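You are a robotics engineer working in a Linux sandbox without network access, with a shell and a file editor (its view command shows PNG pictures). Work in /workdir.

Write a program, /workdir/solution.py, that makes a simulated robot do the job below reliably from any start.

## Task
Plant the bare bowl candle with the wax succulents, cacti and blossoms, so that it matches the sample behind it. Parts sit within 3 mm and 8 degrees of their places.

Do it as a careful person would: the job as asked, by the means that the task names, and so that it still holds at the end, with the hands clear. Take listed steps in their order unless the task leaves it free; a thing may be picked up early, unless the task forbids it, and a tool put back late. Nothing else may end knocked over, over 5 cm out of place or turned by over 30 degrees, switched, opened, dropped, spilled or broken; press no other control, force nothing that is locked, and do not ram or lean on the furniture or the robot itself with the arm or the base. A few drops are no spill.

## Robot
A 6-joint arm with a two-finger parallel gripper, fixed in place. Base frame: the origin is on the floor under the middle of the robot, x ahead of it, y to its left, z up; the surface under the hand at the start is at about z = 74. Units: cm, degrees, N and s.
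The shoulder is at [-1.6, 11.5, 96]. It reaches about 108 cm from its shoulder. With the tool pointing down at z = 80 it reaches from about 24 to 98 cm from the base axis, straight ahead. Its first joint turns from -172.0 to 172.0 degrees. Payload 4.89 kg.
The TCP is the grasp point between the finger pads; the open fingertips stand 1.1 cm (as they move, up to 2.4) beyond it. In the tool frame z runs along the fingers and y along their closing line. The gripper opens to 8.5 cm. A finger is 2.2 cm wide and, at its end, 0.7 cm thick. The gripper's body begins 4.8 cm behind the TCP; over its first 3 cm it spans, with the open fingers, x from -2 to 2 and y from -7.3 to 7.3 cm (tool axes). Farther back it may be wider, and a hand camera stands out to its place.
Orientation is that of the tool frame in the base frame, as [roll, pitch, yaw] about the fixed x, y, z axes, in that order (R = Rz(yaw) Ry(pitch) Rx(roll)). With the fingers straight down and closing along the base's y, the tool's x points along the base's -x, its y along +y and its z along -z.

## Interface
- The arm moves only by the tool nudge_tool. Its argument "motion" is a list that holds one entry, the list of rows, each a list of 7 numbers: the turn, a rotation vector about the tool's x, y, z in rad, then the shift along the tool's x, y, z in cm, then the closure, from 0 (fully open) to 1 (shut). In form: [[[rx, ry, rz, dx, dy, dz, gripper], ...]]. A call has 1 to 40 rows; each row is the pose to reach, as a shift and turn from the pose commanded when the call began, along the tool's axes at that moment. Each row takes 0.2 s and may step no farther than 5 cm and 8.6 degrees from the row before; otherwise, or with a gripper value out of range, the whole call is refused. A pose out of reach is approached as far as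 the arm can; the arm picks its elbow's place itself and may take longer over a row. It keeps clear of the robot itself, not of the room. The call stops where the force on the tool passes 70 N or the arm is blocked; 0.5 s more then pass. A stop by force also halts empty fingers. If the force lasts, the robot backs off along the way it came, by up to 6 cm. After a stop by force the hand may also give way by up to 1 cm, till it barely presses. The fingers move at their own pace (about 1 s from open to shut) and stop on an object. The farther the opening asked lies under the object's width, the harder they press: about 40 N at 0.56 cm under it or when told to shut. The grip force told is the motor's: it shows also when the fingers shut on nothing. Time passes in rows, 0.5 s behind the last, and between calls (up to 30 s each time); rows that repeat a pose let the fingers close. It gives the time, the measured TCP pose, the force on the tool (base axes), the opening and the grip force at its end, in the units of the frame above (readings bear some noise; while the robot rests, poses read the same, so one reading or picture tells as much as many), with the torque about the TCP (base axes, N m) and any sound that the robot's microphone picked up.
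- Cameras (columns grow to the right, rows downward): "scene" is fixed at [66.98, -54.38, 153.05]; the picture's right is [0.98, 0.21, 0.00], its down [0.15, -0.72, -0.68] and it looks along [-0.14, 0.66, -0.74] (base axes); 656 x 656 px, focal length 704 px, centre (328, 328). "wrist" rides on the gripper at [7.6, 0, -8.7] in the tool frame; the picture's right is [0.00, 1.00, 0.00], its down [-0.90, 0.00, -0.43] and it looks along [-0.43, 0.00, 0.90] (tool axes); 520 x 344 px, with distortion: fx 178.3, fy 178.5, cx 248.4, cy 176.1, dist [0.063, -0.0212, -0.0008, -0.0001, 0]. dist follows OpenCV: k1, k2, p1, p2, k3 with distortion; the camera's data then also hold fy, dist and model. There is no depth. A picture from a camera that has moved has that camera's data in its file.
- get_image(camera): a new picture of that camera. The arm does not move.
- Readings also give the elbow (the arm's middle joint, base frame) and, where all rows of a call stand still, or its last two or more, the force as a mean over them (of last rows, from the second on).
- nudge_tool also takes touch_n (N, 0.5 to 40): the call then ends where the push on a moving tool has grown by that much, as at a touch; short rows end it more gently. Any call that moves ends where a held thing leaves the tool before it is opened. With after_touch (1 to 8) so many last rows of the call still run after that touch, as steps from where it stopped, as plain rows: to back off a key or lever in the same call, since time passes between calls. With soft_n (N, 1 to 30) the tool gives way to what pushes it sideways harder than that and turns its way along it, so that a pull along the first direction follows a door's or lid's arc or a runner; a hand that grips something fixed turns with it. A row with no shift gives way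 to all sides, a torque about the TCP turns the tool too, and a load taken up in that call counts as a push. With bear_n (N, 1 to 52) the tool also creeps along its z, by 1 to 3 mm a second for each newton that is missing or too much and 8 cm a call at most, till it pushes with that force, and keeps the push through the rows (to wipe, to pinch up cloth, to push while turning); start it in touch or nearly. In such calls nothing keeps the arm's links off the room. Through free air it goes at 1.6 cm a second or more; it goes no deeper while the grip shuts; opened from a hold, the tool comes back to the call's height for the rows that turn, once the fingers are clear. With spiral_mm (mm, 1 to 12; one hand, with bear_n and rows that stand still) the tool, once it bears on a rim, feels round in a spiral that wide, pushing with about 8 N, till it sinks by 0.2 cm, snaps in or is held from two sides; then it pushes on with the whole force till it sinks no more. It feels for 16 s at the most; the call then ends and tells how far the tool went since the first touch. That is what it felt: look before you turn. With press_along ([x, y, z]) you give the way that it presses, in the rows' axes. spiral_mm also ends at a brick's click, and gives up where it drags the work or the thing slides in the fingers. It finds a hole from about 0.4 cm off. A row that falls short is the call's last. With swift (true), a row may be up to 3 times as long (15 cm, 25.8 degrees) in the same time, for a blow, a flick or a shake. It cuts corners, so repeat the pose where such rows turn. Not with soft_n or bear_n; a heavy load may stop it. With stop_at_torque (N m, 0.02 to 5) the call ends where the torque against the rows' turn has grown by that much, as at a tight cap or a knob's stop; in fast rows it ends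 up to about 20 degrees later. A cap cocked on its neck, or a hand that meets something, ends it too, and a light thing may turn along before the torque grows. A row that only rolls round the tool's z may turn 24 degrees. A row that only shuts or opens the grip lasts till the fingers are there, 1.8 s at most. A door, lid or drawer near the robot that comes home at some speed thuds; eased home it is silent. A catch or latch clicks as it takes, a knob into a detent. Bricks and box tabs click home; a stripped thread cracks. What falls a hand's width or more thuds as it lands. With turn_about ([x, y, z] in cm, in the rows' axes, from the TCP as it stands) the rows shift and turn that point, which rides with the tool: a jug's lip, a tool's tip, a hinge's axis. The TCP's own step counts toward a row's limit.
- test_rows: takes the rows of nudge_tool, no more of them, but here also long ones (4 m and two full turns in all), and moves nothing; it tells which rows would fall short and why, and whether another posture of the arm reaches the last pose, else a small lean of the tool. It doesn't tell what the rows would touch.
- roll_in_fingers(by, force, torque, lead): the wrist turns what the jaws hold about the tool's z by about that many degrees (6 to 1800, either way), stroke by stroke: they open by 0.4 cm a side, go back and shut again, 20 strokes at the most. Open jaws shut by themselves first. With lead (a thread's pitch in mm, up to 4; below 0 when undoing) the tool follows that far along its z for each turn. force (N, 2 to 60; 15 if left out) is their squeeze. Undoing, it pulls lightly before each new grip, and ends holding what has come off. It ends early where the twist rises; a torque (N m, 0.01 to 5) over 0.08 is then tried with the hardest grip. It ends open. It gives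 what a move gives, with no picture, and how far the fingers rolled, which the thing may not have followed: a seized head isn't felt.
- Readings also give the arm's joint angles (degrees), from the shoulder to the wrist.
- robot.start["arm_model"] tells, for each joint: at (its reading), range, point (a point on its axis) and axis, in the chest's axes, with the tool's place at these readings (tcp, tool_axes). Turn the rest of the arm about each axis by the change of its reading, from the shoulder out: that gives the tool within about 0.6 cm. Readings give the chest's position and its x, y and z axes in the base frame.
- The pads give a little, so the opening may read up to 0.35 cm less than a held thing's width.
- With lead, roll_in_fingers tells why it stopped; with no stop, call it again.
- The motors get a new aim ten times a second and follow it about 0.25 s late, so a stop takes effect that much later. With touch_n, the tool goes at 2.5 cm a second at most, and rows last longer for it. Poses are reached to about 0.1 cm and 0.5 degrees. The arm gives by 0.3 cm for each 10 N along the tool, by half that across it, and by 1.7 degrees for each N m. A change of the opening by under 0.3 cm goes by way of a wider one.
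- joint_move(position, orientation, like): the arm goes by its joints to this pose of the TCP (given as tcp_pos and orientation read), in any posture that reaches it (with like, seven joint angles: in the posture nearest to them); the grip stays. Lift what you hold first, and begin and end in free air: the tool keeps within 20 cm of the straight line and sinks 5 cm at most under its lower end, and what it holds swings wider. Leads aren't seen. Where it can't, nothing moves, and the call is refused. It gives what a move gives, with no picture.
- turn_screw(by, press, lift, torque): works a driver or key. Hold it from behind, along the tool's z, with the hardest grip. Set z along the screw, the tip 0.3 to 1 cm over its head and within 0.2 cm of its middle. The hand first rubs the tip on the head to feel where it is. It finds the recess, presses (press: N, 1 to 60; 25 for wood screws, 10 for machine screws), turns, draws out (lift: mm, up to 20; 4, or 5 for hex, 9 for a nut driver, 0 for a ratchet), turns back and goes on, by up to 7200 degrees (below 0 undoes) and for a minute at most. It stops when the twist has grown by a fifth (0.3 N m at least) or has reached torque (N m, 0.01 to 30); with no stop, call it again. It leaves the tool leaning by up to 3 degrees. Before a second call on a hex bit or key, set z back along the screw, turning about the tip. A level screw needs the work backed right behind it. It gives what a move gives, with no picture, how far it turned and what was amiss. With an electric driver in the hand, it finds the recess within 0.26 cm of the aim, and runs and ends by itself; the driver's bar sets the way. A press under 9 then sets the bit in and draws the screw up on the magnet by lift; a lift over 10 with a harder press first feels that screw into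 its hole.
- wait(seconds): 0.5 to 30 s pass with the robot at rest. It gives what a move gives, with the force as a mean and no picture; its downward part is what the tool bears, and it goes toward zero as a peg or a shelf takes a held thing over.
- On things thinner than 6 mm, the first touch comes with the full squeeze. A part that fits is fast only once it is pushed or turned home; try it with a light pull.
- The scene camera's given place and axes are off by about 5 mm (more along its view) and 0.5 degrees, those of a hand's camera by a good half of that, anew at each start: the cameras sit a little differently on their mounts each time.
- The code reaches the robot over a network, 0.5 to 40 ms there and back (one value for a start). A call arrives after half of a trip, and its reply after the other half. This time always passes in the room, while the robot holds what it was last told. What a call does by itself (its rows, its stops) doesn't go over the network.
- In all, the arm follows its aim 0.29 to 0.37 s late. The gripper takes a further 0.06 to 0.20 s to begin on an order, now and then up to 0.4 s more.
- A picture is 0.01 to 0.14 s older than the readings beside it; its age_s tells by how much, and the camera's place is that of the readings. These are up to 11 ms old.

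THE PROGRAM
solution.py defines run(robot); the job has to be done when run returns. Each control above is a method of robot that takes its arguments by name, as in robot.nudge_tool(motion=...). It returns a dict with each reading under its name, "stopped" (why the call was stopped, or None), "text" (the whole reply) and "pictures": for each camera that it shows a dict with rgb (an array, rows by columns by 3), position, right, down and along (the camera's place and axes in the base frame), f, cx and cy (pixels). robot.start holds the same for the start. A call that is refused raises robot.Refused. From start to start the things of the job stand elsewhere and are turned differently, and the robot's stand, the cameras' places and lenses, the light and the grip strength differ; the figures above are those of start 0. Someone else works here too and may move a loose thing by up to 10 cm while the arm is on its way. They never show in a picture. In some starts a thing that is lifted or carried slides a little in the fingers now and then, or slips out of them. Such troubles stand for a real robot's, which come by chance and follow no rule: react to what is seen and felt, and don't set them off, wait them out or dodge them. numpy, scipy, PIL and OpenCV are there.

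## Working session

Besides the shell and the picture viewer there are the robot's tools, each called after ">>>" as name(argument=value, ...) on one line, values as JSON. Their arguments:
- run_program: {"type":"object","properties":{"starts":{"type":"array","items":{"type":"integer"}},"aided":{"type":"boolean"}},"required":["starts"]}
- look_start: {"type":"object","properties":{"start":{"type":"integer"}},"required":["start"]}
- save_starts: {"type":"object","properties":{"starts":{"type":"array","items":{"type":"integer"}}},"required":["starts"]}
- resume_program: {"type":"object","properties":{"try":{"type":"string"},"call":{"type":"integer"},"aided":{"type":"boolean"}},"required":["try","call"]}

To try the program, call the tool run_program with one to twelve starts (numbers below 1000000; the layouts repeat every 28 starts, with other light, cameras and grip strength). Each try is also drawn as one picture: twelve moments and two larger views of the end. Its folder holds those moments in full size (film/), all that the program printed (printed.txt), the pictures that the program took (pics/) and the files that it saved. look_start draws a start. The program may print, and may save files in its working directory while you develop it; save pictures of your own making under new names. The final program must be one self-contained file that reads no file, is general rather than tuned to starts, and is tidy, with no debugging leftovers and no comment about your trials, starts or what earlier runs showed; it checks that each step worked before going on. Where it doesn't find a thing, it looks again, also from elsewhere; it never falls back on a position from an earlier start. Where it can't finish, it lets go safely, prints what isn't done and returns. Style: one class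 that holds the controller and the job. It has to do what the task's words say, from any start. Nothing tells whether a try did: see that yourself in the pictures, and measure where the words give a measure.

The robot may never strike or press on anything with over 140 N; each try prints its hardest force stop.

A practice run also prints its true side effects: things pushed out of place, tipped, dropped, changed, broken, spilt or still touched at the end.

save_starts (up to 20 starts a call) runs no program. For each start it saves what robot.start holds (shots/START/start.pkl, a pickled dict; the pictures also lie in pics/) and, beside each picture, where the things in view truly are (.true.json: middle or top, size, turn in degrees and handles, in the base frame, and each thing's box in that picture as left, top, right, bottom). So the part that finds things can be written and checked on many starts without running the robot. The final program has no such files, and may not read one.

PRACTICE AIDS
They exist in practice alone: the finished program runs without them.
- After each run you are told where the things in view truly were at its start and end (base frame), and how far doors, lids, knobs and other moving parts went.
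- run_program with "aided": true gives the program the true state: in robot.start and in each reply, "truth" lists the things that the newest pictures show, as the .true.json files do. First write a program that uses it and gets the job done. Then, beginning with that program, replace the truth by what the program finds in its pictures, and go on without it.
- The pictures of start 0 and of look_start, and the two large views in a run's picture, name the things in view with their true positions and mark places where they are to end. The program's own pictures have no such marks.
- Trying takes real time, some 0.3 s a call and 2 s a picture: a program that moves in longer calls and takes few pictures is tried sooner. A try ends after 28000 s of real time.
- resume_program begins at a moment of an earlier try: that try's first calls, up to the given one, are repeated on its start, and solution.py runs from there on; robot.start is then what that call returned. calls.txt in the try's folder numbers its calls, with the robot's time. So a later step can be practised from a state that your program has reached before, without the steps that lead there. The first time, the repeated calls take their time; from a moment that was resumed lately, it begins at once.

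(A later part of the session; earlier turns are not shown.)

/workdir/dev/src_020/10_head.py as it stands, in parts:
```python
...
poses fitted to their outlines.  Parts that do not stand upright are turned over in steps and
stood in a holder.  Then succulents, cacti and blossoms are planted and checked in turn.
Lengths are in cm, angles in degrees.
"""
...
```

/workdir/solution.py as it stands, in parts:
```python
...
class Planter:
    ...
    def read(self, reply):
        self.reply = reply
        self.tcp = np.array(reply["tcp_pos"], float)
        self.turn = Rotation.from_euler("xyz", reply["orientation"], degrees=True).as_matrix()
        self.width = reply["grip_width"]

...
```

```bash
cd /workdir; cat src/50_colour.py src/55_pose.py
```

```text
    # ------------------------------------------------------------------ colours

    def balance_white(self, views):
        """Take the camera's colour cast from the bare wax."""
        ring = self.origin + 3.6 * self.direction(np.arange(0, 360, 10))
        rgb = np.vstack([self.sample_image(v.rgb, self.project(v, ring)) for v in views]).astype(float)
        rgb = rgb[(rgb.max(1) < 250) & (rgb.min(1) > 60)]
        if len(rgb) > 10:
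            gains = WAX_COLOUR / np.median(rgb / rgb.mean(1, keepdims=True), axis=0)
            self.gains = np.clip(gains / gains.mean(), 0.88, 1.12)

    @staticmethod
    def without_threads(mask):
        core = cv2.erode(mask.astype(np.uint8), np.ones((3, 3), np.uint8))
        return mask & (cv2.dilate(core, np.ones((5, 5), np.uint8)) > 0)

    def maps(self, view):
        """For each pixel: the number of its colour (or CLAY, DARK, -1), and how white, yellow and pale it is."""
        if view.maps is None:
            tint = (view.rgb * (self.gains if view.on_hand else 1.0) / 255).astype(np.float32)
            smooth = cv2.GaussianBlur(tint, (0, 0), 0.6)
            hue, saturation, value = cv2.split(cv2.cvtColor(smooth, cv2.COLOR_RGB2HSV))
            labels = np.full(hue.shape, -1, np.int8)
            labels[(hue > 6) & (hue < 20) & (saturation > 0.36)] = CLAY
            labels[value < 0.2] = DARK
            for i, (low, high, least) in enumerate(COLOURS.values()):
                in_range = (hue - low) % 360 < high - low
                labels[self.without_threads(in_range & (saturation > least) & (saturation * value > 0.055))] = i
            smooth = cv2.GaussianBlur(tint, (0, 0), 0.9)
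            red, green, blue = cv2.split(smooth / (smooth.sum(2, keepdims=True) + 0.02))
            white = (np.abs(red - blue - 0.016) < 0.016) & (np.abs(2 * green - red - blue - 0.006) < 0.012)
            yellow = cv2.dilate(np.minimum(red, green) - blue, np.ones((3, 3), np.uint8)) > 0.09
            chroma = tint / (tint.sum(2, keepdims=True) + 0.02)
            strangeness = np.minimum(np.linalg.norm(chroma - WAX_COLOUR / WAX_COLOUR.sum(), axis=2), 0.2)
            view.maps = Record(labels=labels, white=self.without_threads(white & (value > 0.3)),
                               yellow=yellow.astype(np.float32),
                               pale=(0.05 * np.log(tint.mean(2) + 0.05) - strangeness).astype(np.float32))
        return view.maps

    def mask(self, view, colour):
        maps = self.maps(view)
        return maps.white if colour == "white" else maps.labels == list(COLOURS).index(colour)

    def blobs(self, view, colour):
        """The patches of a colour: their rays, mean ray and solid angle."""
        if colour not in view.blobs:
            mask = self.mask(view, colour).astype(np.uint8)
            count, patches = cv2.connectedComponents(cv2.morphologyEx(mask, cv2.MORPH_CLOSE, np.ones((3, 3))))
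            pixels = np.argwhere(mask)[:, ::-1]
            numbers = patches[mask > 0]
            view.blobs[colour] = []
            for i in range(1, count):
                if 9 <= np.count_nonzero(numbers == i) < 30000:
                    rays = self.rays(view, pixels[numbers == i])
                    weights = (rays @ view.axes[:, 2]) ** 3 / view.focal.prod()
                    view.blobs[colour].append(Record(rays=rays, ray=self.unit(weights @ rays), extent=weights.sum()))
        return view.blobs[colour]

    @staticmethod
    def off_ray(view, rays, point):
        """How far rays pass from a point."""
        return np.linalg.norm(np.cross(rays, point - view.place), axis=-1)

    def outline(self, view, colour, middle, reach):
        """Normals of planes through the camera that touch a part where nothing hides it."""
        if (middle - view.place) @ view.axes[:, 2] < 3:
            return np.zeros((0, 3))
        near = [b for b in self.blobs(view, colour) if self.off_ray(view, b.rays, middle).min() < 0.6 * reach]
        near = [b for b in near if b.extent > 0.12 * max(other.extent for other in near)]
        if not near:
            return np.zeros((0, 3))
        rays = np.vstack([b.rays for b in near])
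        rays = rays[self.off_ray(view, rays, middle) < reach]
        ahead = self.unit(rays.mean(0))
        right = self.unit(np.cross(view.axes[:, 1], ahead))
        ways = self.direction(np.arange(0, 360, 15))[:, :2] @ np.array([right, np.cross(ahead, right)])
        slopes = rays @ ways.T / (rays @ ahead)[:, None]
        edges = rays[slopes.argmax(0)]
        distance = np.linalg.norm(middle - view.place)
        free = self.off_ray(view, edges, middle) < reach - 0.15
        labels, own = self.maps(view).labels, self.mask(view, colour)
        for steps in (2, 3.5):
            beyond = edges + ways * steps / view.focal[0]
            x, y = np.round(self.project(view, view.place + distance * beyond)).astype(int).T
            inside = (x >= 0) & (y >= 0) & (x < labels.shape[1]) & (y < labels.shape[0])
            label = labels[y * inside, x * inside]
            free &= inside & ((label < 0) | own[y * inside, x * inside] | ((label == DARK) & (steps < 3)))
        return self.unit(ways - ahead * slopes.max(0)[:, None])[free]

    # ------------------------------------------------------------------ poses of parts

    def floor(self, points, kind):
        """The height at which the kit would bear a part of this kind under the points."""
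        kit = self.to_kit(points)[..., :2]
        on_board = np.all((kit > [BOARD_X[0], BOARD_Y[0]]) & (kit < [BOARD_X[1], BOARD_Y[1]]), axis=-1)
        z = np.where(np.linalg.norm(kit, axis=-1) < BOWL_RADIUS, 0.0, np.where(on_board, BOARD_TOP, TABLE_TOP))
        if kind.stem:
            seats = [(HOLDERS, HOLDER_TOP - STEM), (self.to_kit(self.holes())[:, :2], -STEM)]
        else:
            seats = [(POSTS, POST_TOP)] + [([self.to_kit(p.base)[:2]], p.kind.top)
                                           for p in self.parts if p.done and p.kind.wick]
        for places, level in seats:
            z = np.where(np.linalg.norm(kit[..., None, :] - places, axis=-1).min(-1) < 0.65, level, z)
        return z + self.origin[2]

    @staticmethod
    def shape(kind):
        """The whole profile of a part, with its stem and wick."""
        return np.vstack([(STEM_RADIUS, -kind.stem), kind.profile, (0.1, kind.top + kind.wick)])

    def hover(self, kind, bases, axes):
        """How far parts in these poses would float above the floor."""
        shape = self.shape(kind)
        down = self.unit(axes * axes[:, 2:] - UP)
        points = bases[:, None] + shape[:, :1] * down[:, None] + shape[:, 1:] * axes[:, None]
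        return (points[..., 2] - self.floor(points, kind)).min(1)

    def pin_evidence(self, view, kind, bases, axes):
        """How well a pale stem and wick show where these poses would put them."""
        pins = [(-h, 0.6, 1.0) for h in (0.6, 0.85, 1.1)]
        pins += [(kind.top + h, 0.4, 0.5) for h in (0.5, 1.0, 1.5) if kind.wick]
        evidence = np.zeros(len(axes))
        for height, flank, weight in pins:
            points = bases + height * axes
            sight = self.unit(view.place - points)
            hidden = np.arctan2(kind.profile[:, 0], np.abs(kind.profile[:, 1] - height)).max()
            seen = -np.sign(height) * (sight * axes).sum(1) < np.cos(hidden + 0.1)
            side = flank * self.unit(np.cross(sight, axes))
            pixels = self.project(view, np.array([points, points + side, points - side]))
            pale = self.sample_image(self.maps(view).pale, pixels)
            evidence += weight * seen * (np.tanh((pale[0] - pale[1:].max(0)) / 0.04) - 0.25)
        return evidence

    def hub_evidence(self, view, kind, bases, axes):
        """How well a blossom's yellow hub shows from the front and stays hidden from behind in these poses."""
        hubs = bases + (kind.top - 0.15) * axes
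        facing = (self.unit(view.place - hubs) * axes).sum(1)
        yellow = self.sample_image(self.maps(view).yellow, self.project(view, hubs))
        return np.clip(4 * facing + 1, -1, 1) * (6 * yellow - 2.5)

    def fit_pose(self, part, guise, views, middle, upright=False):
        """Fit a part near a point to its outlines, its pins or hub and the floor; None if too little shows."""
        kind = part.kind
        views = sorted(views, key=lambda view: np.linalg.norm(view.place - middle))
        outlines = [(view, self.outline(view, guise.colour, middle, guise.reach)) for view in views]
        outlines = [(view, normals) for view, normals in outlines if len(normals) >= 8][:5]
        sights = np.array([self.unit(view.place - middle) for view, _ in outlines])
        if len(outlines) < 2 or (sights @ sights.T).min() > 0.97:
            return None
        normals = np.vstack([n for _, n in outlines])
        offsets = np.concatenate([n @ (view.place - middle) for view, n in outlines])
        design = np.c_[normals, np.ones(len(normals))]
        products = (design[:, :, None] * design[:, None]).reshape(-1, 16)
        evidence = self.pin_evidence if kind.stem else self.hub_evidence

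        def best_of(axes):
            slopes = np.degrees(np.arcsin(np.clip(axes @ normals.T, -1, 1)))
            wanted = offsets - np.interp(slopes, SLOPES, guise.outline)
            weights = np.ones_like(wanted)
            for _ in range(5):
                x = np.linalg.solve((weights @ products).reshape(-1, 4, 4) + np.diag([1e-3, 1e-3, 1e-3, 5.0]),
                                    ((weights * wanted) @ design)[..., None])[..., 0]
                misses = (x @ design.T - wanted) / 0.15
                weights = 1 / (1 + misses ** 2)
            bases = middle + x[:, :3]
            hover = self.hover(kind, bases, axes)
            misfit = np.log1p(misses ** 2).mean(1) + (x[:, 3] / 0.4) ** 2
            cost = 24 * len(outlines) * misfit + 5 * np.log1p((hover / np.where(hover > 0, 0.35, 0.25)) ** 2)
            cost -= 2 * sum(evidence(view, kind, bases, axes) for view, _ in outlines)
            i = cost.argmin()
            return Record(base=bases[i], axis=axes[i], misfit=misfit[i], hover=hover[i], cost=cost[i],
                          planes=len(normals), guise=guise)

        if upright or guise.outline is HUB_OUTLINE:
            return best_of(UP[None])
        count = np.arange(900)
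        pose = best_of(self.direction(137.508 * count, np.degrees(np.arccos(1 - count / 449.5))))
        pose = best_of(self.unit(pose.axis + 0.025 * (np.indices((7, 7, 7)).reshape(3, -1).T - 3)))
        level = best_of(UP[None] if kind.stem else np.array([UP, -UP]))
        nearly_level = pose.axis @ level.axis > np.cos(np.radians(14 if kind.stem else 30))
        return level if nearly_level or level.cost < pose.cost + 5 else pose

    @staticmethod
    def middle_of(part):
        return part.base + part.axis * part.kind.top / 2

    def sightings(self, part, guise, views):
        """Points where patches of the guise's colour and size meet in two views or more, best first."""
        seen = [(view, blob) for view in views for blob in self.blobs(view, guise.colour)]
        if len(seen) < 2:
            return []
        places, rays = np.array([view.place for view, _ in seen]), np.array([blob.ray for _, blob in seen])
        sizes = np.sqrt([blob.extent / np.pi for _, blob in seen])
        across = np.eye(3) - rays[:, :, None] * rays[:, None]
        i, j = np.nonzero(np.triu((rays @ rays.T < 0.985) & np.any(places[:, None] != places, axis=2)))
        pulls = across @ places[..., None]
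        points = np.linalg.solve(across[i] + across[j], pulls[i] + pulls[j])[..., 0]
        kit, heights = self.to_kit(points)[:, :2], points[:, 2] - self.floor(points, part.kind)
        points = points[(heights > -0.5) & (heights < 4.5 + part.kind.top / 2)
                        & np.all((kit > [TABLE_X[0], TABLE_Y[0]]) & (kit < [TABLE_X[1] + 2, TABLE_Y[1]]), axis=1)
                        & (np.linalg.norm((points - self.sample.middle)[:, :2], axis=1) > BOWL_RADIUS + 0.3)]
        offsets = points[:, None] - places
        misses = np.linalg.norm(np.cross(offsets, rays), axis=2)
        radii = (offsets * rays).sum(2) * sizes
        agree = (misses < 0.4 * guise.reach) & (radii > 0.5 * guise.outline[6]) & (radii < 0.75 * guise.reach)
        votes = (agree * (1 - misses / guise.reach)).sum(1) * (agree.sum(1) >= 2)
        found = []
        for k in np.argsort(-votes)[:np.count_nonzero(votes)]:
            if all(np.linalg.norm(points[k] - other) > 2.5 for other in found):
                found.append(points[k])
        return found[:8 if guise.colour == "white" else 5]

    def best_pose(self, part, guise, views, points):
        """The pose that fits best near one of the points and lies in no larger thing of that colour, or None."""
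        rivals = [self.solid(other.base, other.axis, other.kind.profile) for other in self.parts
                  if other.colour == guise.colour and other.base is not None and other.guise.reach > guise.reach]
        if guise.colour == "white":
            rivals = self.stand_solids(0.25)
        poses = []
        for point in points:
            for _ in range(3):
                pose = self.fit_pose(part, guise, views, point)
                if pose is None:
                    break
                point, before = pose.base + pose.axis * part.kind.top / 2, point
                if np.linalg.norm(point - before) < 0.3:
                    break
            if pose and pose.misfit < 0.95 and -0.8 < pose.hover < 3 \
                    and all(self.distance(rival, point) > 0 for rival in rivals):
                poses.append(pose)
        return min(poses, key=lambda pose: pose.misfit + 0.15 * abs(pose.hover) + 8 / pose.planes, default=None)

    def locate(self, part, views, around=None, thorough=True):
        """Take a part's pose from the views, anywhere or round a point; False if none fits."""
        best = None
        for guise in part.guises if thorough else [part.guise]:
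            points = self.sightings(part, guise, views)
            if around is not None:
                points = [p for p in points if np.linalg.norm(p - around) < 13]
                if part.base is not None and np.linalg.norm((last := self.middle_of(part)) - around) < 11:
                    points = [last] + [p for p in points if np.linalg.norm(p - last) > 2.5]
            best = self.best_pose(part, guise, views, points) or best
            if best and abs(best.hover) < 0.3:
                break
        if best:
            resting = abs(best.axis[2]) == 1 and abs(best.hover) < 0.45
            part.base, part.axis, part.guise = best.base - resting * best.hover * UP, best.axis, best.guise
        return best is not None

    def pattern(self, part, base, heading, view):
        """The leaves of an upright part as seen from above: rings of light and dark, counted from a heading."""
        face = np.linspace(*part.kind.face, 12)[..., None]
        points = base + face[:, :1] * self.direction(heading + SPINS) + face[:, 1:] * UP
        rgb = self.sample_image(view.rgb.astype(np.float32), self.project(view, points))
        tone = np.log((rgb.mean(-1) if part.colour == "white" else np.ptp(rgb, axis=-1)) + 10)
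        tone = np.tanh((tone - gaussian_filter1d(tone, 10, mode="wrap")) / 0.1)
        return tone / max(np.linalg.norm(tone), 1e-6)

    def spin_of(self, part, view):
        """How far an upright part has to be turned about its axis to look as it does in the sample.

        A blossom looks nearly alike in many turns; of these, the one that it has is preferred.
        """
        heading = self.bearing(self.axes[:, 0]) + self.bowl_twist
        bases = part.base + 0.12 * np.mgrid[-1:2, -1:2, 0:1].reshape(3, -1).T
        seen = np.fft.rfft([self.pattern(part, base, heading, view) for base in bases])
        fits = np.fft.fftshift(np.fft.irfft((np.fft.rfft(part.pattern) * seen.conj()).sum(1)).max(0))
        return SPINS[(fits + 0.25 * (part.kind is BLOSSOM) * (np.abs(SPINS) < 7)).argmax()]

    # ------------------------------------------------------------------ the sample

    def share(self, views, points, labels):
        """How much of what the views show at points has one of the labels; the mean over the last axis."""
        shown, hits = 1e-6, 0.0
        for view in views:
            pixels = self.project(view, points)
            shown = shown + self.sample_image((self.maps(view).labels != DARK).astype(np.float32), pixels).sum(-1)
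            hits = hits + self.sample_image(np.isin(self.maps(view).labels, labels).astype(np.float32), pixels).sum(-1)
        return hits / shown

    def read_sample(self, views):
        """Find the sample, which part stands in which hole, and which cactus carries which blossom."""
        number = list(COLOURS).index
        ring = self.direction(np.arange(0, 360, 60))
        places = np.mgrid[16:42:0.7, -26:26:0.7, SAMPLE_WAX:SAMPLE_WAX + 0.5].reshape(3, -1).T
        best = (0.0,)
        for twist in range(-20, 21, 4):
            holes = self.to_world(places[:, None] + self.hole_pattern(np.zeros(3), twist))
            cover = self.share(views, holes[:, :, None] + 1.1 * (ring + UP), range(CLAY)).mean(1)
            best = max(best, (cover.max(), twist, holes[cover.argmax()]), key=lambda found: found[0])
        if best[0] < 0.75:
            return False
        _, twist, holes = best
        stemmed = [part for part in self.parts if part.kind.stem]
        rise = np.outer(np.linspace(0.3, 0.8, len(ring)), UP)
        scores = np.array([self.share(views, holes[:, None] + 0.7 * ring + p.kind.top * rise, [number(p.colour)])
                           for p in stemmed])
        chosen = linear_sum_assignment(-scores)
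        if scores[chosen].min() < 0.3:
            return False
        pattern, found = [], []
        for part, hole in zip(stemmed, chosen[1]):
            part.hole = hole
            pose = self.fit_pose(part, part.guise, views, holes[hole] + UP * part.kind.top / 2, upright=True)
            pattern.append(hole)
            found.append(pose.base if pose and pose.misfit < 0.95 else holes[hole])
        fit = least_squares(lambda x: (self.hole_pattern(np.r_[x[:2], 0], x[2])[pattern] - found)[:, :2].ravel(),
                            np.r_[holes[8, :2], self.bearing(self.axes[:, 0]) + twist], loss="cauchy", f_scale=0.2)
        self.sample = Record(middle=np.r_[fit.x[:2], holes[8, 2]], heading=fit.x[2])
        holes = self.hole_pattern(self.sample.middle, self.sample.heading)
        cacti = [part for part in stemmed if part.kind.wick]
        tops = np.array([holes[cactus.hole] + UP * cactus.kind.top for cactus in cacti])[:, None]
        hubs = self.share(views, tops + 0.25 * ring + 0.75 * UP, [number("yellow")])
        blossoms = [part for part in self.parts if part.kind is BLOSSOM]
        scores = np.array([(hubs + 0.1) * self.share(views, tops + 0.95 * ring + 0.45 * UP,
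                                                     [-1 if b.colour == "white" else number(b.colour)])
                           for b in blossoms])
        chosen = linear_sum_assignment(-scores)
        for blossom, cactus in zip(blossoms, chosen[1]):
            blossom.carrier = cacti[cactus]
        return scores[chosen].min() > 0.1

    def read_patterns(self, views):
        """Note how each part is turned in the sample.  Blossoms hide the cacti's ribs; these have a groove in front."""
        holes = self.hole_pattern(self.sample.middle, self.sample.heading)
        for part in self.parts:
            base = holes[part.carrier.hole] + part.carrier.kind.top * UP if part.carrier else holes[part.hole]
            view = max(views, key=lambda view: self.unit(view.place - base)[2])
            ribs = -np.cos(np.radians(part.kind.repeats * SPINS))
            part.pattern = ribs if part.kind.repeats > 1 else self.pattern(part, base, self.sample.heading, view)
```

```bash
cd /workdir; cat src/60_room.py src/70_plan.py
```

```text
    # ------------------------------------------------------------------ what is in the way

    @staticmethod
    def solid(base, axis, profile):
        """A convex body of revolution, bounded by cones that touch its profile."""
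        profile = np.asarray(profile, float)
        height = (profile[:, 1].min() + profile[:, 1].max()) / 2
        return Record(base=base, axis=axis, bounds=(profile @ CONES).max(0), middle=base + height * axis,
                      size=np.linalg.norm(profile - [0, height], axis=1).max())

    @staticmethod
    def distance(solid, points):
        offsets = points - solid.base
        heights = offsets @ solid.axis
        radii = np.sqrt(np.maximum((offsets ** 2).sum(-1) - heights ** 2, 0))
        return (np.stack([radii, heights], -1) @ CONES - solid.bounds).max(-1)

    @staticmethod
    def box_distance(points, low, high):
        outside = np.maximum(np.subtract(low, points), points - high)
        return np.linalg.norm(np.maximum(outside, 0), axis=-1) + np.minimum(outside.max(-1), 0)

    def part_solids(self, without):
        """The parts whose places are known; stems and wicks are thickened."""
        solids = []
        for part in self.parts:
            if part is not without and part.base is not None:
                pin = [(0.35, -part.kind.stem), (0.35, part.kind.top + part.kind.wick)]
                solids += [self.solid(part.base, part.axis, profile) for profile in (part.kind.profile, pin)]
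        return solids

    def stand_solids(self, extra_height=0.0):
        """The holders and posts on the board."""
        stands = ((HOLDERS, HOLDER_RADIUS, HOLDER_TOP), (POSTS, POST_RADIUS, POST_TOP))
        return [self.solid(self.to_world([*place, 0]), UP, [(radius, BOARD_TOP), (radius, top + extra_height)])
                for places, radius, top in stands for place in places]

    def room_at(self, points, without=None):
        """How far points are from the table, the kit, the sample and the parts; 8 at the most."""
        kit = self.to_kit(points)
        radii = np.linalg.norm((points - self.origin - self.bowl_shift)[:, :2], axis=1)
        gaps = [kit[:, 2] - TABLE_TOP, TABLE_X[1] - kit[:, 0], TABLE_Y[1] - np.abs(kit[:, 1]),
                self.box_distance(kit, (BOARD_X[0], BOARD_Y[0], -9), (BOARD_X[1], BOARD_Y[1], BOARD_TOP)),
                self.box_distance(np.c_[radii, kit[:, 2]], (-BOWL_RADIUS, -9), (BOWL_RADIUS, 0)),
                self.box_distance(np.c_[radii, kit[:, 2]], (WAX_RADIUS + 0.15, -9), (BOWL_RADIUS, BOWL_TOP - 0.1))]
        solids = self.part_solids(without) + self.stand_solids()
        if self.sample:
            solids.append(self.solid(self.sample.middle, UP, [(10.1, -4.3), (10.1, 1), (8.3, 4.8), (1.5, 8)]))
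            square = (points - self.sample.middle) @ self.frame(self.sample.heading, 0) * [1, 1, -1]
            gaps.append(self.box_distance(square, (-PLINTH_HALF, -PLINTH_HALF, -20),
                                          (PLINTH_HALF, PLINTH_HALF, PLINTH_TOP - SAMPLE_WAX)))
        gaps = np.minimum(np.min(gaps, axis=0), 8.0)
        for solid in solids:
            near = np.flatnonzero(np.linalg.norm(points - solid.middle, axis=1) - solid.size < gaps)
            gaps[near] = np.minimum(gaps[near], self.distance(solid, points[near]))
        return gaps

    @staticmethod
    def fingertip(opening):
        """How far the fingertips stand beyond the TCP."""
        return np.interp(opening, (0, 2, 3.6, 5, 7, 8.5), (2.4, 2.38, 2.27, 2.07, 1.6, 1.1))

    def hand(self, opening):
        """Balls (x, y, z, radius) in the tool's axes that stand for the hand."""
        inner, tip = opening / 2, self.fingertip(max(opening - 2 * FINGER_ROOM, 0))
        side = [(x, y, tip - back, 0.0) for x in (-1.1, 0, 1.1) for y in (inner, inner + 0.75)
                for back in (0, 0.9, 1.9, 3.0)]
        side += [(x, inner + y, tip - back, 0.0) for x in (-0.7, 0.7)
                 for y, back in ((1.1, 0.8), (1.3, 1.5), (1.4, 2.6))]
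        side += [(x, inner + y, tip - back, 1.05) for x in (-0.5, 0.5) for y, back in ((1.0, 4.7), (2.2, 5.0))]
        side += [(0, 0.45 * inner + 3.4, -6.2, 2.1), (0, 1.9, -6.8, 2.1)]
        side += [(-4.3, 0.8, -9.7, 1.8), (-4.3, 0.8, -11.5, 1.8)]
        body = [(8.1, 0, -9.8, 2.1), (5.5, 0, -11, 1.8), (0, 0, -11, 4.0), (0, 0, -15, 4.2), (0, 0, -19, 4.8)]
        return np.vstack([side, np.multiply(side, [1, -1, 1, 1]), body])

    def clearance(self, tcps, turns, balls, without=None, lifts=(0.0,)):
        """For each pose the least gap round the balls and the wrist, also when lifted; -9 if out of reach."""
        gaps = np.full(len(tcps), 8.0)
        for lift in lifts:
            some = np.flatnonzero(gaps > -0.8)
            places = tcps[some] + lift * UP
            arm = self.posture(places, turns[some])
            hands = places[:, None] + balls[:, :3] @ turns[some].transpose(0, 2, 1)
            points = np.concatenate([hands, arm.links - np.outer([0, 0.5, 1.5], UP)], 1)
            room = self.room_at(points.reshape(-1, 3), without).reshape(points.shape[:2])
            least = (room - np.r_[balls[:, 3], 6.5, 7.0, 7.5] + np.where(room < 8, 0, 8)).min(1)
            gaps[some] = np.where(arm.fine, np.minimum(gaps[some], least), -9.0)
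        return gaps

    def travel(self, tcp, turn):
        """Rise, cross over as low as is safe, and sink to a pose; False if there is no way or the arm was stopped."""
        balls = np.vstack([self.hand(self.opening), self.hand(self.width)])
        part = self.held.part if self.held else None
        if part:
            heights = np.linspace(0, part.kind.top, 4)[:, None]
            balls = np.vstack([balls, np.c_[self.held.base + heights * self.held.axis, np.full(4, 1.9)]])
        start, goal = (self.aim, self.aim_turn), (tcp, turn)
        routes = []
        for rise in (0, 2.5, 5, 8, 12, 17, 24):
            for straighten in (False, True):
                level = max(self.aim[2], tcp[2]) + rise
                turns = [self.aim_turn, turn]
                if straighten:
                    turns[1:1] = [self.frame(self.homeward(p), 0) for p in (self.aim, tcp)]
                places = [self.aim] * (len(turns) // 2) + [tcp] * (len(turns) // 2)
                stops = [(self.within_reach(np.r_[p[:2], level], t), t) for p, t in zip(places, turns)]
                way = stops[:1] + [pose for pair in zip(stops, stops[1:]) for pose in self.leg(*pair, 1.5)]
                lack = 1.8 - np.minimum(self.clearance(*map(np.array, zip(*way)), balls, part), 1.8)
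                routes.append(Record(stops=[start] + stops + [goal], gap=1.8 - lack.max(),
                                     cost=lack.max() + 0.5 * lack.mean() + 0.01 * rise + 0.2 * straighten))
            route = min(routes, key=lambda route: route.cost)
            if route.cost < 0.01 * (rise + 1):
                break
        if route.gap < min(self.clearance(*map(np.array, zip(start, goal)), balls, part).min(), 0) - 0.5:
            return False
        poses = []
        for a, b in zip(route.stops, route.stops[1:]):
            if np.abs(a[0] - b[0]).max() > 0.05 or np.abs(a[1] - b[1]).max() > 0.005:
                poses += self.leg(a, b, 3.2 if part else 4.4) + [b]
        return self.follow(poses + [goal])

    # ------------------------------------------------------------------ planning

    @staticmethod
    def worth(gap):
        """What a gap round the hand is worth: the first millimetres count most."""
        return np.interp(gap, (-9.0, -0.03, 0.15, 0.5, 1.5), (-355.0, -3.95, -1.3, -0.3, 0.0))

    def seat(self, part):
        """Where the base of a part belongs."""
        if part.carrier:
            return np.r_[part.carrier.base[:2], self.origin[2] + part.carrier.kind.top]
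        return self.holes()[part.hole]

    def rate_grips(self, part, turns, heights, waists):
        """The TCPs that put a part's waist at given places in the hand, the gaps round the hand and their worth."""
        tcps = part.base + np.outer(heights, part.axis) - (turns @ waists[..., None])[..., 0]
        gaps = self.clearance(tcps, turns, self.hand(part.kind.width + 2 * FINGER_ROOM), part, (0, 1.2, 2.6, HOVER))
        worths = self.worth(gaps) - (self.posture(tcps, turns).roll / 300) ** 2
        return tcps, gaps, worths - 2.5 * sum((turns * turn).sum((1, 2)) > 2.85 for turn in part.missed)

    def holds(self, part):
        """Ways to grip a part, best first: one for each lean, depth and slant of the part in the hand."""
        kind, standing = part.kind, part.axis[2] == 1
        leans, heights = (LEANS[np.abs(LEANS) < 30], kind.waists[:1]) if standing else (LEANS, kind.waists)
        headings = self.bearing(part.axis) + np.arange(0, 360, 15)
        grid = np.reshape(np.meshgrid(headings, leans, heights, kind.depths, kind.shifts), (5, -1))
        skew = np.degrees(np.arcsin(np.clip(np.abs(self.direction(grid[0] - 90) @ part.axis), 0, 1)))
        heading, lean, height, depth, shift, skew = np.vstack([grid, skew])[:, skew <= kind.skew]
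        turns = self.frame(heading, lean)
        waists = np.c_[shift, 0 * shift, self.fingertip(kind.width) - depth]
        tcps, gaps, worths = self.rate_grips(part, turns, height, waists)
        slant = np.degrees(np.arctan2(self.direction(heading) @ part.axis, part.axis[2]))
        scores = worths - 0.9 * np.abs(shift) - 0.07 * np.minimum(skew, 36) - 0.3 * np.abs(height - kind.waists[0]) \
            - (1 + 1.5 * len(part.missed)) * (lean / 55) ** 2 - 0.06 * standing * np.abs(lean) \
            - (1.2 if standing else 3.0) * (kind.depths[-1] - depth)
        best = {}
        for i in np.argsort(-scores):
            if gaps[i] > -0.3:
                best.setdefault((lean[i], depth[i], round(slant[i] / 20), skew[i] < 8), Record(
                    tcp=tcps[i], turn=turns[i], heading=heading[i], lean=lean[i], height=height[i], waist=waists[i],
                    slant=slant[i], skew=skew[i], gap=gaps[i], worth=worths[i], score=scores[i]))
        return list(best.values())

    def swung_holds(self, part, hold, headings):
        """A hold, swung round the upright part so that letting go at each heading leaves it turned as in the sample."""
        period = 360 / part.kind.repeats
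        swings = (headings - part.spin - hold.heading + period / 2) % period - period / 2
        turns = self.frame(hold.heading + swings, hold.lean)
        return [Record(**{**vars(hold), "turn": turn, "tcp": tcp, "gap": gap, "worth": worth})
                for turn, tcp, gap, worth in zip(turns, *self.rate_grips(part, turns, hold.height, hold.waist))]

    def goals(self, part, hold):
        """What a hold is good for: kind of place, slant at release, and moves left after it."""
        kind, tilt = part.kind, self.tilt_of(part.axis)
        goals = [("seat", 0, 0)] if tilt == 0 else []
        if kind.stem and hold.skew < 8:
            goals.append(("holder", 0, 2 if tilt == 0 else 1))
        for rest, left in kind.rests.items():
            goals += [("table", sign * rest, left + 0.5 * (rest > tilt - 15)) for sign in (1, -1)]
        return goals + [("table", hold.slant, 4.5)]

    def places(self, part, hold, place, slant, aside):
        """Where the gripped waist of a part could be put, and what each place is worth."""
        kind = part.kind
        if place == "seat":
            waists = self.seat(part)[None] + hold.height * UP
        elif place == "holder":
            waists = self.to_world([(x, y, HOLDER_TOP + hold.height) for x, y in HOLDERS])
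        else:
            down = abs(np.sin(np.radians(slant))), -np.cos(np.radians(slant))
            height = TABLE_TOP + ((self.shape(kind) - [0, hold.height]) @ down).max() + 0.4 * (kind is BLOSSOM)
            waists = self.to_world([(x, y, height) for x in (-20, -26) for y in range(-30, 31, 10)])
        room = np.full(len(waists), 6.0)
        if not (place == "seat" and part.carrier):
            for solid in self.part_solids(part):
                for height in (0.8, kind.top - 0.8):
                    room = np.minimum(room, self.distance(solid, waists + (height - hold.height) * UP) - kind.width / 2)
        ways = np.linalg.norm(waists - part.base, axis=1)
        worths = 0.4 * np.minimum(room, 3 if place == "holder" else 6) - 0.01 * ways \
            - 0.05 * np.maximum(np.linalg.norm(waists - self.base, axis=1) - 75, 0)
        free = (room > (-0.2 if place == "seat" else 0.3)) & (ways > 16 * aside)
        return waists[free], (worths - worths.max())[free]

    def plan(self, part, aside=False):
        """The best next move for a part: a hold and a place to let go of it; None if there is none.

        A part that is to go aside is taken well away; one that is in the hand already is laid on the table.
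        """
        allowed = ["table"] if self.held else ["table", "holder"] if aside else ["table", "holder", "seat"]
        options = []
        for hold in [self.held.hold] if self.held else self.holds(part):
            for place, slant, left in self.goals(part, hold):
                lean = self.wrap(hold.lean - hold.slant + slant)
                if place in allowed and LEANS[0] <= lean <= LEANS[-1]:
                    options.append((hold.score - 3.5 * left - (lean / 55) ** 2, hold, place, slant, lean))
        best = None
        hand = self.hand(part.kind.width + 2 * FINGER_ROOM)
        swings = {"seat": np.arange(0, 360, 11.25), "holder": np.arange(0, 360, 30), "table": [90, -90, 65, -65]}
        for promise, hold, place, slant, lean in sorted(options, key=lambda option: -option[0])[:80]:
            if best and best.score > promise - 0.8:
                break
            waists, worths = self.places(part, hold, place, slant, aside)
            if not len(waists):
                continue
            headings = np.tile(self.bearing(self.axes[:, 0]) + np.array(swings[place]), len(waists))
            waists, worths = np.repeat(waists, len(swings[place]), 0), np.repeat(worths, len(swings[place]))
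            turns = self.frame(headings, lean)
            tcps = waists - turns @ hold.waist
            gaps = self.clearance(tcps, turns, hand, part, (0, 1.5, 3, HOVER + 1.5))
            scores = promise + worths + self.worth(gaps) - (self.posture(tcps, turns).roll / 300) ** 2
            if place == "table":
                regrips = self.frame(headings + 180 * (slant > 0), -54)
                scores -= 4 * (self.clearance(waists + UP - regrips @ hold.waist, regrips, hand, part) < 0.5)
            holds = [hold] * len(headings)
            if place == "seat":
                holds = self.swung_holds(part, hold, headings)
                scores += [swung.worth - hold.worth for swung in holds]
            i = scores.argmax()
            gap = min(holds[i].gap, gaps[i])
            if gap > -0.3 and (best is None or scores[i] > best.score):
                best = Record(hold=holds[i], place=place, waist=waists[i], turn=turns[i], gap=gap, score=scores[i])
        return best

    def blocker(self, part, plan):
        """The neighbour that is best taken away first if a part or its place is hemmed in, else None."""
        if plan and plan.gap > 0.1 and (plan.place == "seat" or part.axis[2] < 1):
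            return None
        spots = [self.middle_of(part)] + [self.seat(part)] * (self.tilt_of(part.axis) == 0)
        choices = []
        for other in self.uncovered([p for p in self.parts if p is not part and p.base is not None]):
            distance = np.linalg.norm(spots - self.middle_of(other), axis=1).min()
            if distance > 12 or other is part.carrier or other.moves >= MOST_MOVES:
                continue
            base, other.base = other.base, None
            freed = self.plan(part)
            other.base = base
            gain = (freed.score if freed else -40.0) - (plan.score if plan else -40.0)
            removal = self.plan(other, aside=True) if gain > 0.6 + other.done or not plan else None
            if removal and (not plan or removal.gap > min(plan.gap, 0.1) - 0.02):
                choices.append((gain + self.worth(removal.gap) - other.done - 0.2 * distance, other))
        return max(choices, key=lambda choice: choice[0])[1] if choices else None
```

```bash
cd /workdir; cat src/80_job.py src/99_run.py; cat build.sh
```

```text
    # ------------------------------------------------------------------ looking round

    def look_from(self, camera, heading, lean=0.0):
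        """A picture from a place of the hand camera, or from as near to it as is safe."""
        self.opening = FULL_OPENING
        turn = self.frame(heading, lean)
        tcps = np.array([self.within_reach(camera + lift * UP - turn @ CAMERA_PLACE, turn) for lift in range(16)])
        gaps = self.clearance(tcps, np.tile(turn, (len(tcps), 1, 1)), self.hand(FULL_OPENING))
        tcp = tcps[np.minimum(gaps, 2.0).argmax()]
        if not (self.travel(tcp, turn) or self.travel(tcp, turn)):
            self.unfold()
            self.travel(tcp, turn)
        return self.look()

    def look_down(self, point, height):
        """A picture from straight above a point; far out, the hand is swung so that the camera is outermost."""
        far = np.linalg.norm((point - self.base)[:2]) > 75
        return self.look_from(point + height * UP, self.homeward(point) + 140 * far, -10 * far)

    def study_sample(self):
        heading, views = self.bearing(-self.axes[:, 0]), []
        for spots in ([(13, -10, 27), (13, 12, 27)], [(17, 0, 29), (8, -20, 28)], [(8, 22, 28), (2, 0, 30)]):
            views += [self.look_from(self.to_world(spot), heading, 10) for spot in spots]
            if self.read_sample(views):
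                corners = self.sample.middle + 5 * self.direction(self.sample.heading + np.arange(45, 360, 90))
                self.read_patterns([self.look_down(corner, 16) for corner in corners])
                return views
        raise RuntimeError("the sample could not be read")

    def search(self, parts, views=()):
        """Look over the table, first round the board and then farther out, till the parts are found."""
        views, heading = list(views), self.bearing(-self.axes[:, 0])
        rounds = ([(3, 12), (3, 32), (-15, 32), (-15, 12), (-15, -12), (-15, -32), (3, -32), (3, -12)],
                  [(12, -24), (8, -44), (-10, -44), (-30, -40), (-30, -20), (-12, 0), (-30, 20), (-30, 40), (-10, 44),
                   (8, 44), (12, 24)])
        for part in parts:
            part.base = None
        for spots in rounds:
            views += [self.look_from(self.to_world([*spot, 22]), heading) for spot in spots]
            for part in sorted(parts, key=lambda part: -part.kind.top):
                if part.base is None:
                    self.locate(part, views)
            if all(part.base is not None for part in parts):
                return

    def observe(self, point, wanted):
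        """Look closely at a place from three sides or more and update the parts there; the names of those seen."""
        heading = self.bearing(self.base - point)
        out, side = -self.direction(heading), self.direction(heading + 90)
        if (self.aim - point) @ side < 0:
            side = -side
        views, seen = [], set()
        for offsets in ([(2, 11), (-11, 0), (2, -11)], [(-7, -9), (4, 0), (-7, 9)]):
            views += [self.look_from(point + a * out + b * side + 17.5 * UP, heading) for a, b in offsets]
            for part in sorted(self.parts, key=lambda part: -part.kind.top):
                sought = any(part is other for other in wanted)
                if (sought or not part.done) and self.locate(part, views, point, thorough=sought):
                    seen.add(part.name)
            if all(part.name in seen for part in wanted):
                return seen
        return seen | {part.name for part in wanted if part.done and self.shows(part, views)}

    def shows(self, part, views):
        """Whether a planted part's colour shows in its place."""
        guise = part.guises[0]
        heights = np.outer(np.linspace(0.45, 0.85, 12), part.kind.top * UP)
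        points = part.base + heights + 0.6 * guise.outline[6] * self.direction(150 * np.arange(12))
        return self.share(views, points, [list(COLOURS).index(guise.colour)]) > 0.4

    def misfit(self, part, view, shifts=0.0):
        """How badly a picture fits the pose that a part is thought to have, or that pose shifted."""
        guise = part.guise
        normals = self.outline(view, guise.colour, self.middle_of(part), guise.reach + 0.3 * np.max(shifts))
        slopes = np.degrees(np.arcsin(np.clip(normals @ part.axis, -1, 1)))
        misses = (part.base + shifts - view.place) @ normals.T + np.interp(slopes, SLOPES, guise.outline)
        return np.log1p((misses / 0.15) ** 2).sum(-1) / max(len(normals), 1) + 9 * (len(normals) < 5)

    def await_rest(self, part):
        """Wait as long as the hand camera shows a part rolling."""
        before = None
        for _ in range(24):
            view = self.look()
            rays = np.array([blob.ray for blob in self.blobs(view, part.guise.colour)]).reshape(-1, 3)
            if not len(rays):
                return
            ray = rays[self.off_ray(view, rays, self.middle_of(part)).argmin()]
            if before is not None and np.linalg.norm(ray - before) < 0.005:
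                return
            before = ray
            self.robot.wait(seconds=5.0)

    def hole_near(self, view, point):
        """The mouth of the hole that a picture shows near a point, or None."""
        spots = self.dark_spots(view)
        if len(spots):
            mouths = self.on_level(view, spots, point[2] - 0.05) + 0.05 * UP
            nearest = mouths[np.linalg.norm(mouths - point, axis=1).argmin()]
            if np.linalg.norm(nearest - point) < 0.8:
                return nearest
        return None

    def track_bowl(self):
        """Look whether the bowl has been moved; its holes tell while most of them are bare."""
        heading = self.bearing(self.axes[:, 0]) + self.bowl_twist
        view = self.look_from(self.to_world([-8, 0, 24]), heading + 180)
        found = self.match_holes(view, self.origin[2])
        if found:
            self.bowl_shift = found.middle - self.origin
            self.bowl_twist += (found.heading - heading + 22.5) % 45 - 22.5

    # ------------------------------------------------------------------ handling

    def gripping(self):
        return self.width > self.opening + 0.15

    def lower(self, tcp, touch=4.0, step=0.16):
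        """Sink gently to a point or a touch; how far above the point the tool ended."""
        self.move(tcp, step=step, touch_n=touch)
        return self.tcp[2] - tcp[2]

    def withdraw(self, height=HOVER):
        self.move(self.aim + 2.0 * UP, step=0.6)
        self.move(self.within_reach(self.aim + (height - 2.0) * UP, self.wanted_turn), step=1.5)

    def let_go(self, rows=2):
        """Open the fingers a little, keep them there for some rows to steady the part, and rise."""
        self.opening = min(max(self.width, self.opening) + 2 * FINGER_ROOM, FULL_OPENING)
        self.stay(rows)
        self.held = None
        self.withdraw(HOVER + 1.5)

    def pick(self, part, hold):
        """Grip and lift a part; False if it was not as it had been seen or did not come along."""
        kind = part.kind
        wide = self.hand(kind.width + 2.4)
        roomy = part.doubts and self.clearance(hold.tcp[None], hold.turn[None], wide, part, (0, 1.2, 2.6))[0] > 0.2
        self.opening = kind.width + (2.4 if roomy else 2 * FINGER_ROOM)
        if not self.travel(hold.tcp + HOVER * UP, hold.turn):
            part.missed.append(hold.turn)
            return False
        if part.doubts < 2 and part.guise.colour != "white" and self.misfit(part, self.look()) > 1.3:
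            part.doubts += 1
            self.await_rest(part)
            return False
        if self.lower(hold.tcp + 1.0 * UP, 6.0, 0.45) < 0.4 and self.lower(hold.tcp, 5.0, 0.25) < 0.35:
            self.opening = kind.width - SQUEEZE
            self.stay(3)
            if self.gripping():
                waist = (part.base + hold.height * part.axis - self.tcp) @ self.turn * [1, 0, 1]
                axis = self.unit(part.axis @ self.turn * [1, 0, 1])
                self.held = Record(part=part, hold=hold, base=waist - hold.height * axis, axis=axis)
                part.done, part.doubts, part.missed = False, 0, []
                self.withdraw()
                return True
        part.missed.append(hold.turn)
        self.let_go()
        return False

    def follow_hand(self):
        """Give the held part the pose that it has in the hand."""
        part = self.held.part
        part.base, part.axis = self.tcp + self.turn @ self.held.base, self.turn @ self.held.axis

    def check_grip(self, view):
        """Allow for a slide of the held part across the line of sight; False if it sits quite otherwise."""
        self.follow_hand()
        sight = self.unit((self.middle_of(self.held.part) - view.place) @ self.turn)
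        slides = np.outer(np.arange(-1.2, 1.21, 0.03), np.cross([0, 1, 0], sight))
        misfits = self.misfit(self.held.part, view, slides @ self.turn.T)
        slide = slides[misfits.argmin()]
        if misfits.min() > (1.9 if self.held.part.kind is BLOSSOM else 1.5) or np.linalg.norm(slide) > 0.95:
            return False
        if np.linalg.norm(slide) > 0.22:
            self.held.base = self.held.base + slide
        return True

    def insert(self, tcp):
        """Put the held part's stem into the hole under it: push as long as it sinks, feel round if it does not."""
        self.lower(tcp + (STEM + 0.8) * UP, 5.0, 0.45)
        self.lower(tcp - 0.9 * UP)
        seated, before = max(tcp[2] + 0.5, self.tcp[2] - 0.65), np.inf
        down = list(map(float, -UP @ self.aim_turn))
        for _ in range(3):
            if self.gripping() and self.tcp[2] > seated:
                rows, search = (6, {}) if self.tcp[2] < before - 0.25 else (2, {"spiral_mm": 6})
                before = self.tcp[2]
                self.stay(rows, bear_n=9, press_along=down, **search)
        return tcp[2] - 0.75 < self.tcp[2] <= seated

    def thread(self, tcp):
        """Slip the held blossom over the wick under it, trying again close by if it meets the tip."""
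        above = tcp + (WICK + 0.6) * UP
        self.lower(above, 5.0, 0.45)
        offsets = np.vstack([np.zeros(3), 0.2 * self.direction(np.arange(0, 360, 60)),
                             0.42 * self.direction(np.arange(15, 360, 30))])
        for offset in offsets:
            self.move(above + offset, step=0.4)
            if self.lower(tcp + offset - 0.1 * UP, 3.0, 0.14) < 0.8 or not self.gripping():
                return True
        return False

    def put(self, plan):
        """Carry the held part to its place and let go; False if it was lost or did not go in."""
        held = self.held
        axis = plan.turn @ held.axis if plan.place == "table" else UP
        base = plan.waist - plan.hold.height * axis
        if not (self.gripping() and self.travel(base - plan.turn @ held.base + (HOVER + 1.5) * UP, plan.turn)):
            return False
        view = self.look()
        known = self.check_grip(view)
        if plan.place != "table" and held.part.kind.stem:
            mouth = self.hole_near(view, base)
            if mouth is not None:
                self.bowl_shift = self.bowl_shift + (mouth - base) * (plan.place == "seat")
                base = mouth
        tcp = base - plan.turn @ held.base
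        if plan.place == "table":
            self.lower(tcp + (1.0 if known else 3.5) * UP, 5.0, 0.45)
            self.lower(tcp - 2.0 * UP, 3.0, 0.1)
        elif not (known and (self.insert(tcp) if held.part.kind.stem else self.thread(tcp))):
            return False
        if not self.gripping():
            return False
        held.part.base, held.part.axis = base, axis
        self.let_go(14 if plan.place == "table" else 2)
        return True

    def rid_hand(self):
        """After a failed move: lay the part on the table if it is still held, and note where to look for it."""
        part = self.held.part
        if self.gripping():
            self.withdraw(3.0)
            plan = self.plan(part)
            if plan and self.put(plan):
                return
        if self.gripping():
            self.lower(self.aim - 25 * UP, 3.0, 0.25)
        self.follow_hand()
        part.base = np.r_[part.base[:2], self.floor(part.base, part.kind) + 1.0]
        self.let_go()
        self.robot.wait(seconds=5.0)

    def carry(self, part, plan):
        """Make a planned move and see how it went."""
        if not (plan and self.pick(part, plan.hold)):
            return
        if not self.put(plan):
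            unseated = plan.place == "seat" and part.kind.stem and self.gripping()
            self.rid_hand()
            if unseated:
                self.track_bowl()
        elif plan.place == "seat":
            part.done = self.misfit(part, self.look()) < 1.3

    # ------------------------------------------------------------------ the job

    @staticmethod
    def ready(part):
        return part.carrier is None or part.carrier.done

    def uncovered(self, parts):
        """Those of the parts that wear no blossom."""
        return [part for part in parts if not any(other.done and other.carrier is part for other in self.parts)]

    def in_place(self, part):
        """A part that stands upright at the right level over its hole or wick sits in it."""
        if part.base is None or part.axis[2] < 1 or not self.ready(part):
            return False
        offset = part.base - self.seat(part)
        return np.hypot(*offset[:2]) < 0.7 and abs(offset[2]) < 0.5

    def find(self, part):
        """Look closely at a part; if it is not where it was, search for it first."""
        for _ in range(2):
            if part.base is not None and part.name in self.observe(self.middle_of(part), [part]):
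                if part.axis[2] == 1:
                    part.spin = self.spin_of(part, self.look_down(part.base, part.kind.top + 12))
                return True
            self.search([part])
            if part.base is None:
                break
        return False

    def inspect(self, parts):
        """Check that planted parts sit in their places."""
        seen = self.observe(np.mean([self.middle_of(part) for part in parts], axis=0), parts)
        for part in parts:
            part.done = part.name in seen and self.in_place(part)
        return all(part.done for part in parts)

    def advance(self, part):
        """Bring a part one move nearer to its place, after clearing away what hems it in."""
        part.moves += 1
        if part.carrier and not self.in_place(part) and not self.inspect([part.carrier]):
            return
        for cleared in range(5):
            if not self.find(part):
                return
            part.done = self.in_place(part)
            if part.done:
                return
            plan = self.plan(part)
            other = self.blocker(part, plan) if cleared < 4 else None
            if other is None:
                break
            other.moves += 1
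            in_turn = other.kind.stage == part.kind.stage and self.ready(other) and not other.done
            if self.find(other):
                self.carry(other, self.plan(other, aside=not in_turn))
        self.carry(part, plan)

    def work(self):
        views = self.calibrate()
        views += self.study_sample()
        self.search(self.parts, views)
        for _ in range(3):
            for _ in range(2):
                if missing := [part for part in self.parts if part.base is None]:
                    self.search(missing)
            while waiting := [part for part in self.parts if not part.done and part.base is not None
                              and part.moves < MOST_MOVES and self.ready(part)]:
                self.advance(waiting[0])
            if planted := self.uncovered([part for part in self.parts if part.done]):
                self.inspect(planted)
            if all(part.done for part in self.parts):
                return

    def finish(self):
        """Leave the hand empty and clear of everything."""
        if self.held:
            self.rid_hand()
        if self.sample:
            self.look_from(self.to_world([-24, 0, 32]), self.bearing(-self.axes[:, 0]))

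    def run(self):
        for step in (self.work, self.finish):
            try:
                step()
            except (RuntimeError, self.robot.Refused) as error:
                print(f"Stopped: {error}")
        undone = [part.name for part in self.parts if not part.done]
        print("Not planted: " + ", ".join(undone) if undone else "All parts are planted as in the sample.")


def run(robot):
    Planter(robot).run()
#!/bin/bash
cd /workdir
tails=""; for t in "$@"; do tails="$tails dev/$t.py"; done
if [ -n "$1" ]; then cat $(ls src/*.py | grep -v 99_) $tails > solution.py; else cat src/*.py > solution.py; fi
cat $(ls src/*.py | grep -v 99_) > dev/core.py
python3 -c "import ast;ast.parse(open('solution.py').read())"
```

```bash
cd /workdir; python3 - <<'E'
p='src/10_head.py'
s=open(p).read()
a='''stood in a holder.  Then succulents, cacti and blossoms are planted and checked in turn.
Lengths are in cm, angles in degrees.'''
b='''stood in a holder.  Then succulents, cacti and blossoms are planted, each turned about its axis
as in the sample, and checked.  Lengths are in cm, angles in degrees.'''
assert a in s
open(p,'w').write(s.replace(a,b))
E
./build.sh; awk 'length>120{print FILENAME": "FNR}' solution.py; wc -l solution.py; python3 tab2.py | head -40; cat dev/lg.sh; dev/lg.sh 020_start440 'PLAN|PUT|plan' 30 | head -40
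```

```text
1371 solution.py
0 0 [63.  4.] blu 50(-10,-15 r48) greC 0(17,25 r79) oraB 112(-19,-25 r43) pinB 0(-16,1 r41) red 180(4,20 r66)
1 0 [63.  4.] greC 0(1,36 r71) oraB 0(9,-23 r69) pinB 0(14,32 r79) red 136(15,21 r76) tea 49(2,-24 r62)
2 45 [63. 40.] blu 137(-16,-17 r60) greC 0(18,25 r88) oraB 0(10,-24 r87) pinB 0(-17,19 r52) tea 49(-1,-24 r76)
3 45 [63. 33.] blu 112(-3,-16 r69) greC 90(-6,29 r59) oraB 0(-8,-34 r75) pinB 0(-13,26 r52) red 180(5,20 r68) tea 180(7,-23 r81) yel 49(-5,18 r59)
4 0 [63. -6.] greC 0(4,35 r68) oraB 0(-8,-33 r63) pinB 0(15,33 r76)
5 0 [68. 14.] greC 0(-16,8 r51) oraB 0(-3,-32 r61) pinB 0(-4,24 r69) yel 49(-10,16 r60)
6 0 [63.  4.] greC 0(1,35 r70) oraB 0(12,-24 r71) pinB 0(-16,21 r48) pur 49(-2,17 r58) red 177(7,19 r68)
7 0 [63.  4.] greC 90(-5,23 r58) oraB 0(9,-26 r70) pinB 0(-11,26 r54)
8 0 [63.  4.] greC 0(16,30 r80) gre 180(6,-22 r65) oraB 0(-8,-34 r57) pinB 0(-16,-3 r41)
9 0 [63.  4.] greC 90(-3,27 r62) oraB 0(8,-30 r70) pinB 0(17,21 r78) tea 49(3,-24 r63)
10 0 [63.  4.] greC 0(-16,22 r49) oraB 0(3,-35 r68) pinB 0(-10,30 r57) yel 49(-6,19 r56)
11 0 [68.  4.] greC 0(17,16 r81) gre 137(1,-22 r66) oraB 0(14,-26 r79) pinB 0(-10,27 r60) tea 180(-3,-32 r65)
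12 0 [63.  9.] greC 0(-17,15 r46) oraB 0(10,-28 r69) pinB 142(2,33 r72) yel 49(-5,19 r59)
13 0 [63.  9.] greC 90(0,33 r71) gre 50(2,-20 r59) oraB 0(-15,-12 r42) pinB 0(-16,23 r52) pur 49(2,15 r64) yel 49(-5,17 r58)
14 0 [ 68. -11.] blu 180(-2,-12 r64) greC 90(-3,31 r62) oraB 0(13,-18 r80) pinB 0(18,28 r81)
15 0 [63. -1.] greC 90(-9,21 r52) oraB 0(13,-15 r71) pinB 0(6,36 r72) pur 49(1,20 r61)
16 0 [ 73. -26.] greC 0(-16,3 r56) oraB 0(11,-22 r91) pinB 0(-4,33 r63) pur 49(-2,16 r66)
17 0 [73. -6.] greC 0(-14,24 r56) oraB 0(12,-18 r82) pinB 0(18,25 r87) red 136(8,20 r76)
18 0 [68. 14.] greC 0(13,20 r82) oraB 0(7,-28 r71) pinB 112(-19,15 r52)
19 0 [68. -6.] greC 0(17,16 r79) oraB 0(-16,-18 r51) pinB 0(-13,32 r55) yel 49(-10,18 r53)
20 0 [68. 14.] greC 0(-15,23 r60) gre 165(4,-11 r65) oraB 0(-7,-35 r59) pinB 0(17,27 r89) red 158(7,20 r77)
21 0 [68. -1.] greC 0(17,22 r82) gre 180(5,-22 r71) oraB 0(-6,-33 r66) pinB 0(-2,34 r68) red 137(18,31 r85)
22 0 [73. -6.] greC 0(14,26 r83) oraB 0(17,-19 r88) pinB 0(-4,35 r69) yel 3(-6,16 r62)
23 -45 [ 61. -42.] greC 90(-11,23 r66) oraB 0(16,-15 r85) pinB 0(12,32 r91) pur 49(1,20 r75) yel 49(-6,20 r69)
24 0 [63.  4.] greC 0(14,21 r75) gre 50(1,-20 r60) oraB 0(-16,-22 r45) pinB 0(-10,32 r59) red 136(16,31 r80)
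25 0 [73. -1.] blu 50(-10,-16 r59) greC 0(-15,10 r53) oraB 0(-16,-18 r54) pinB 0(-9,30 r65)
26 0 [63.  9.] greC 90(0,29 r68) oraB 0(-3,-33 r59) pinB 90(21,20 r83) pur 49(3,19 r66) red 180(15,26 r80)
27 0 [63.  4.] greC 0(18,22 r79) oraB 0(12,-17 r70) pinB 0(4,33 r71) pur 49(3,15 r63)
#!/bin/bash
# lg.sh RUN PATTERN NLINES : short log from the first line that matches
awk "/$2/{f=1} f" /workdir/runs/$1/log.txt | grep -v 'hole \[\|  grip  \|seen pink ball.*tilt 0$\| seen green col.*tilt 0$\|BLOCKER None\|touch at [12]\...* (3.0, 0.1)\|AWAITED' | sed 's/ err \[[^]]*\]//; s/inhand \[[^]]*\]//' | cut -c1-5,12-110 | head -$3
```

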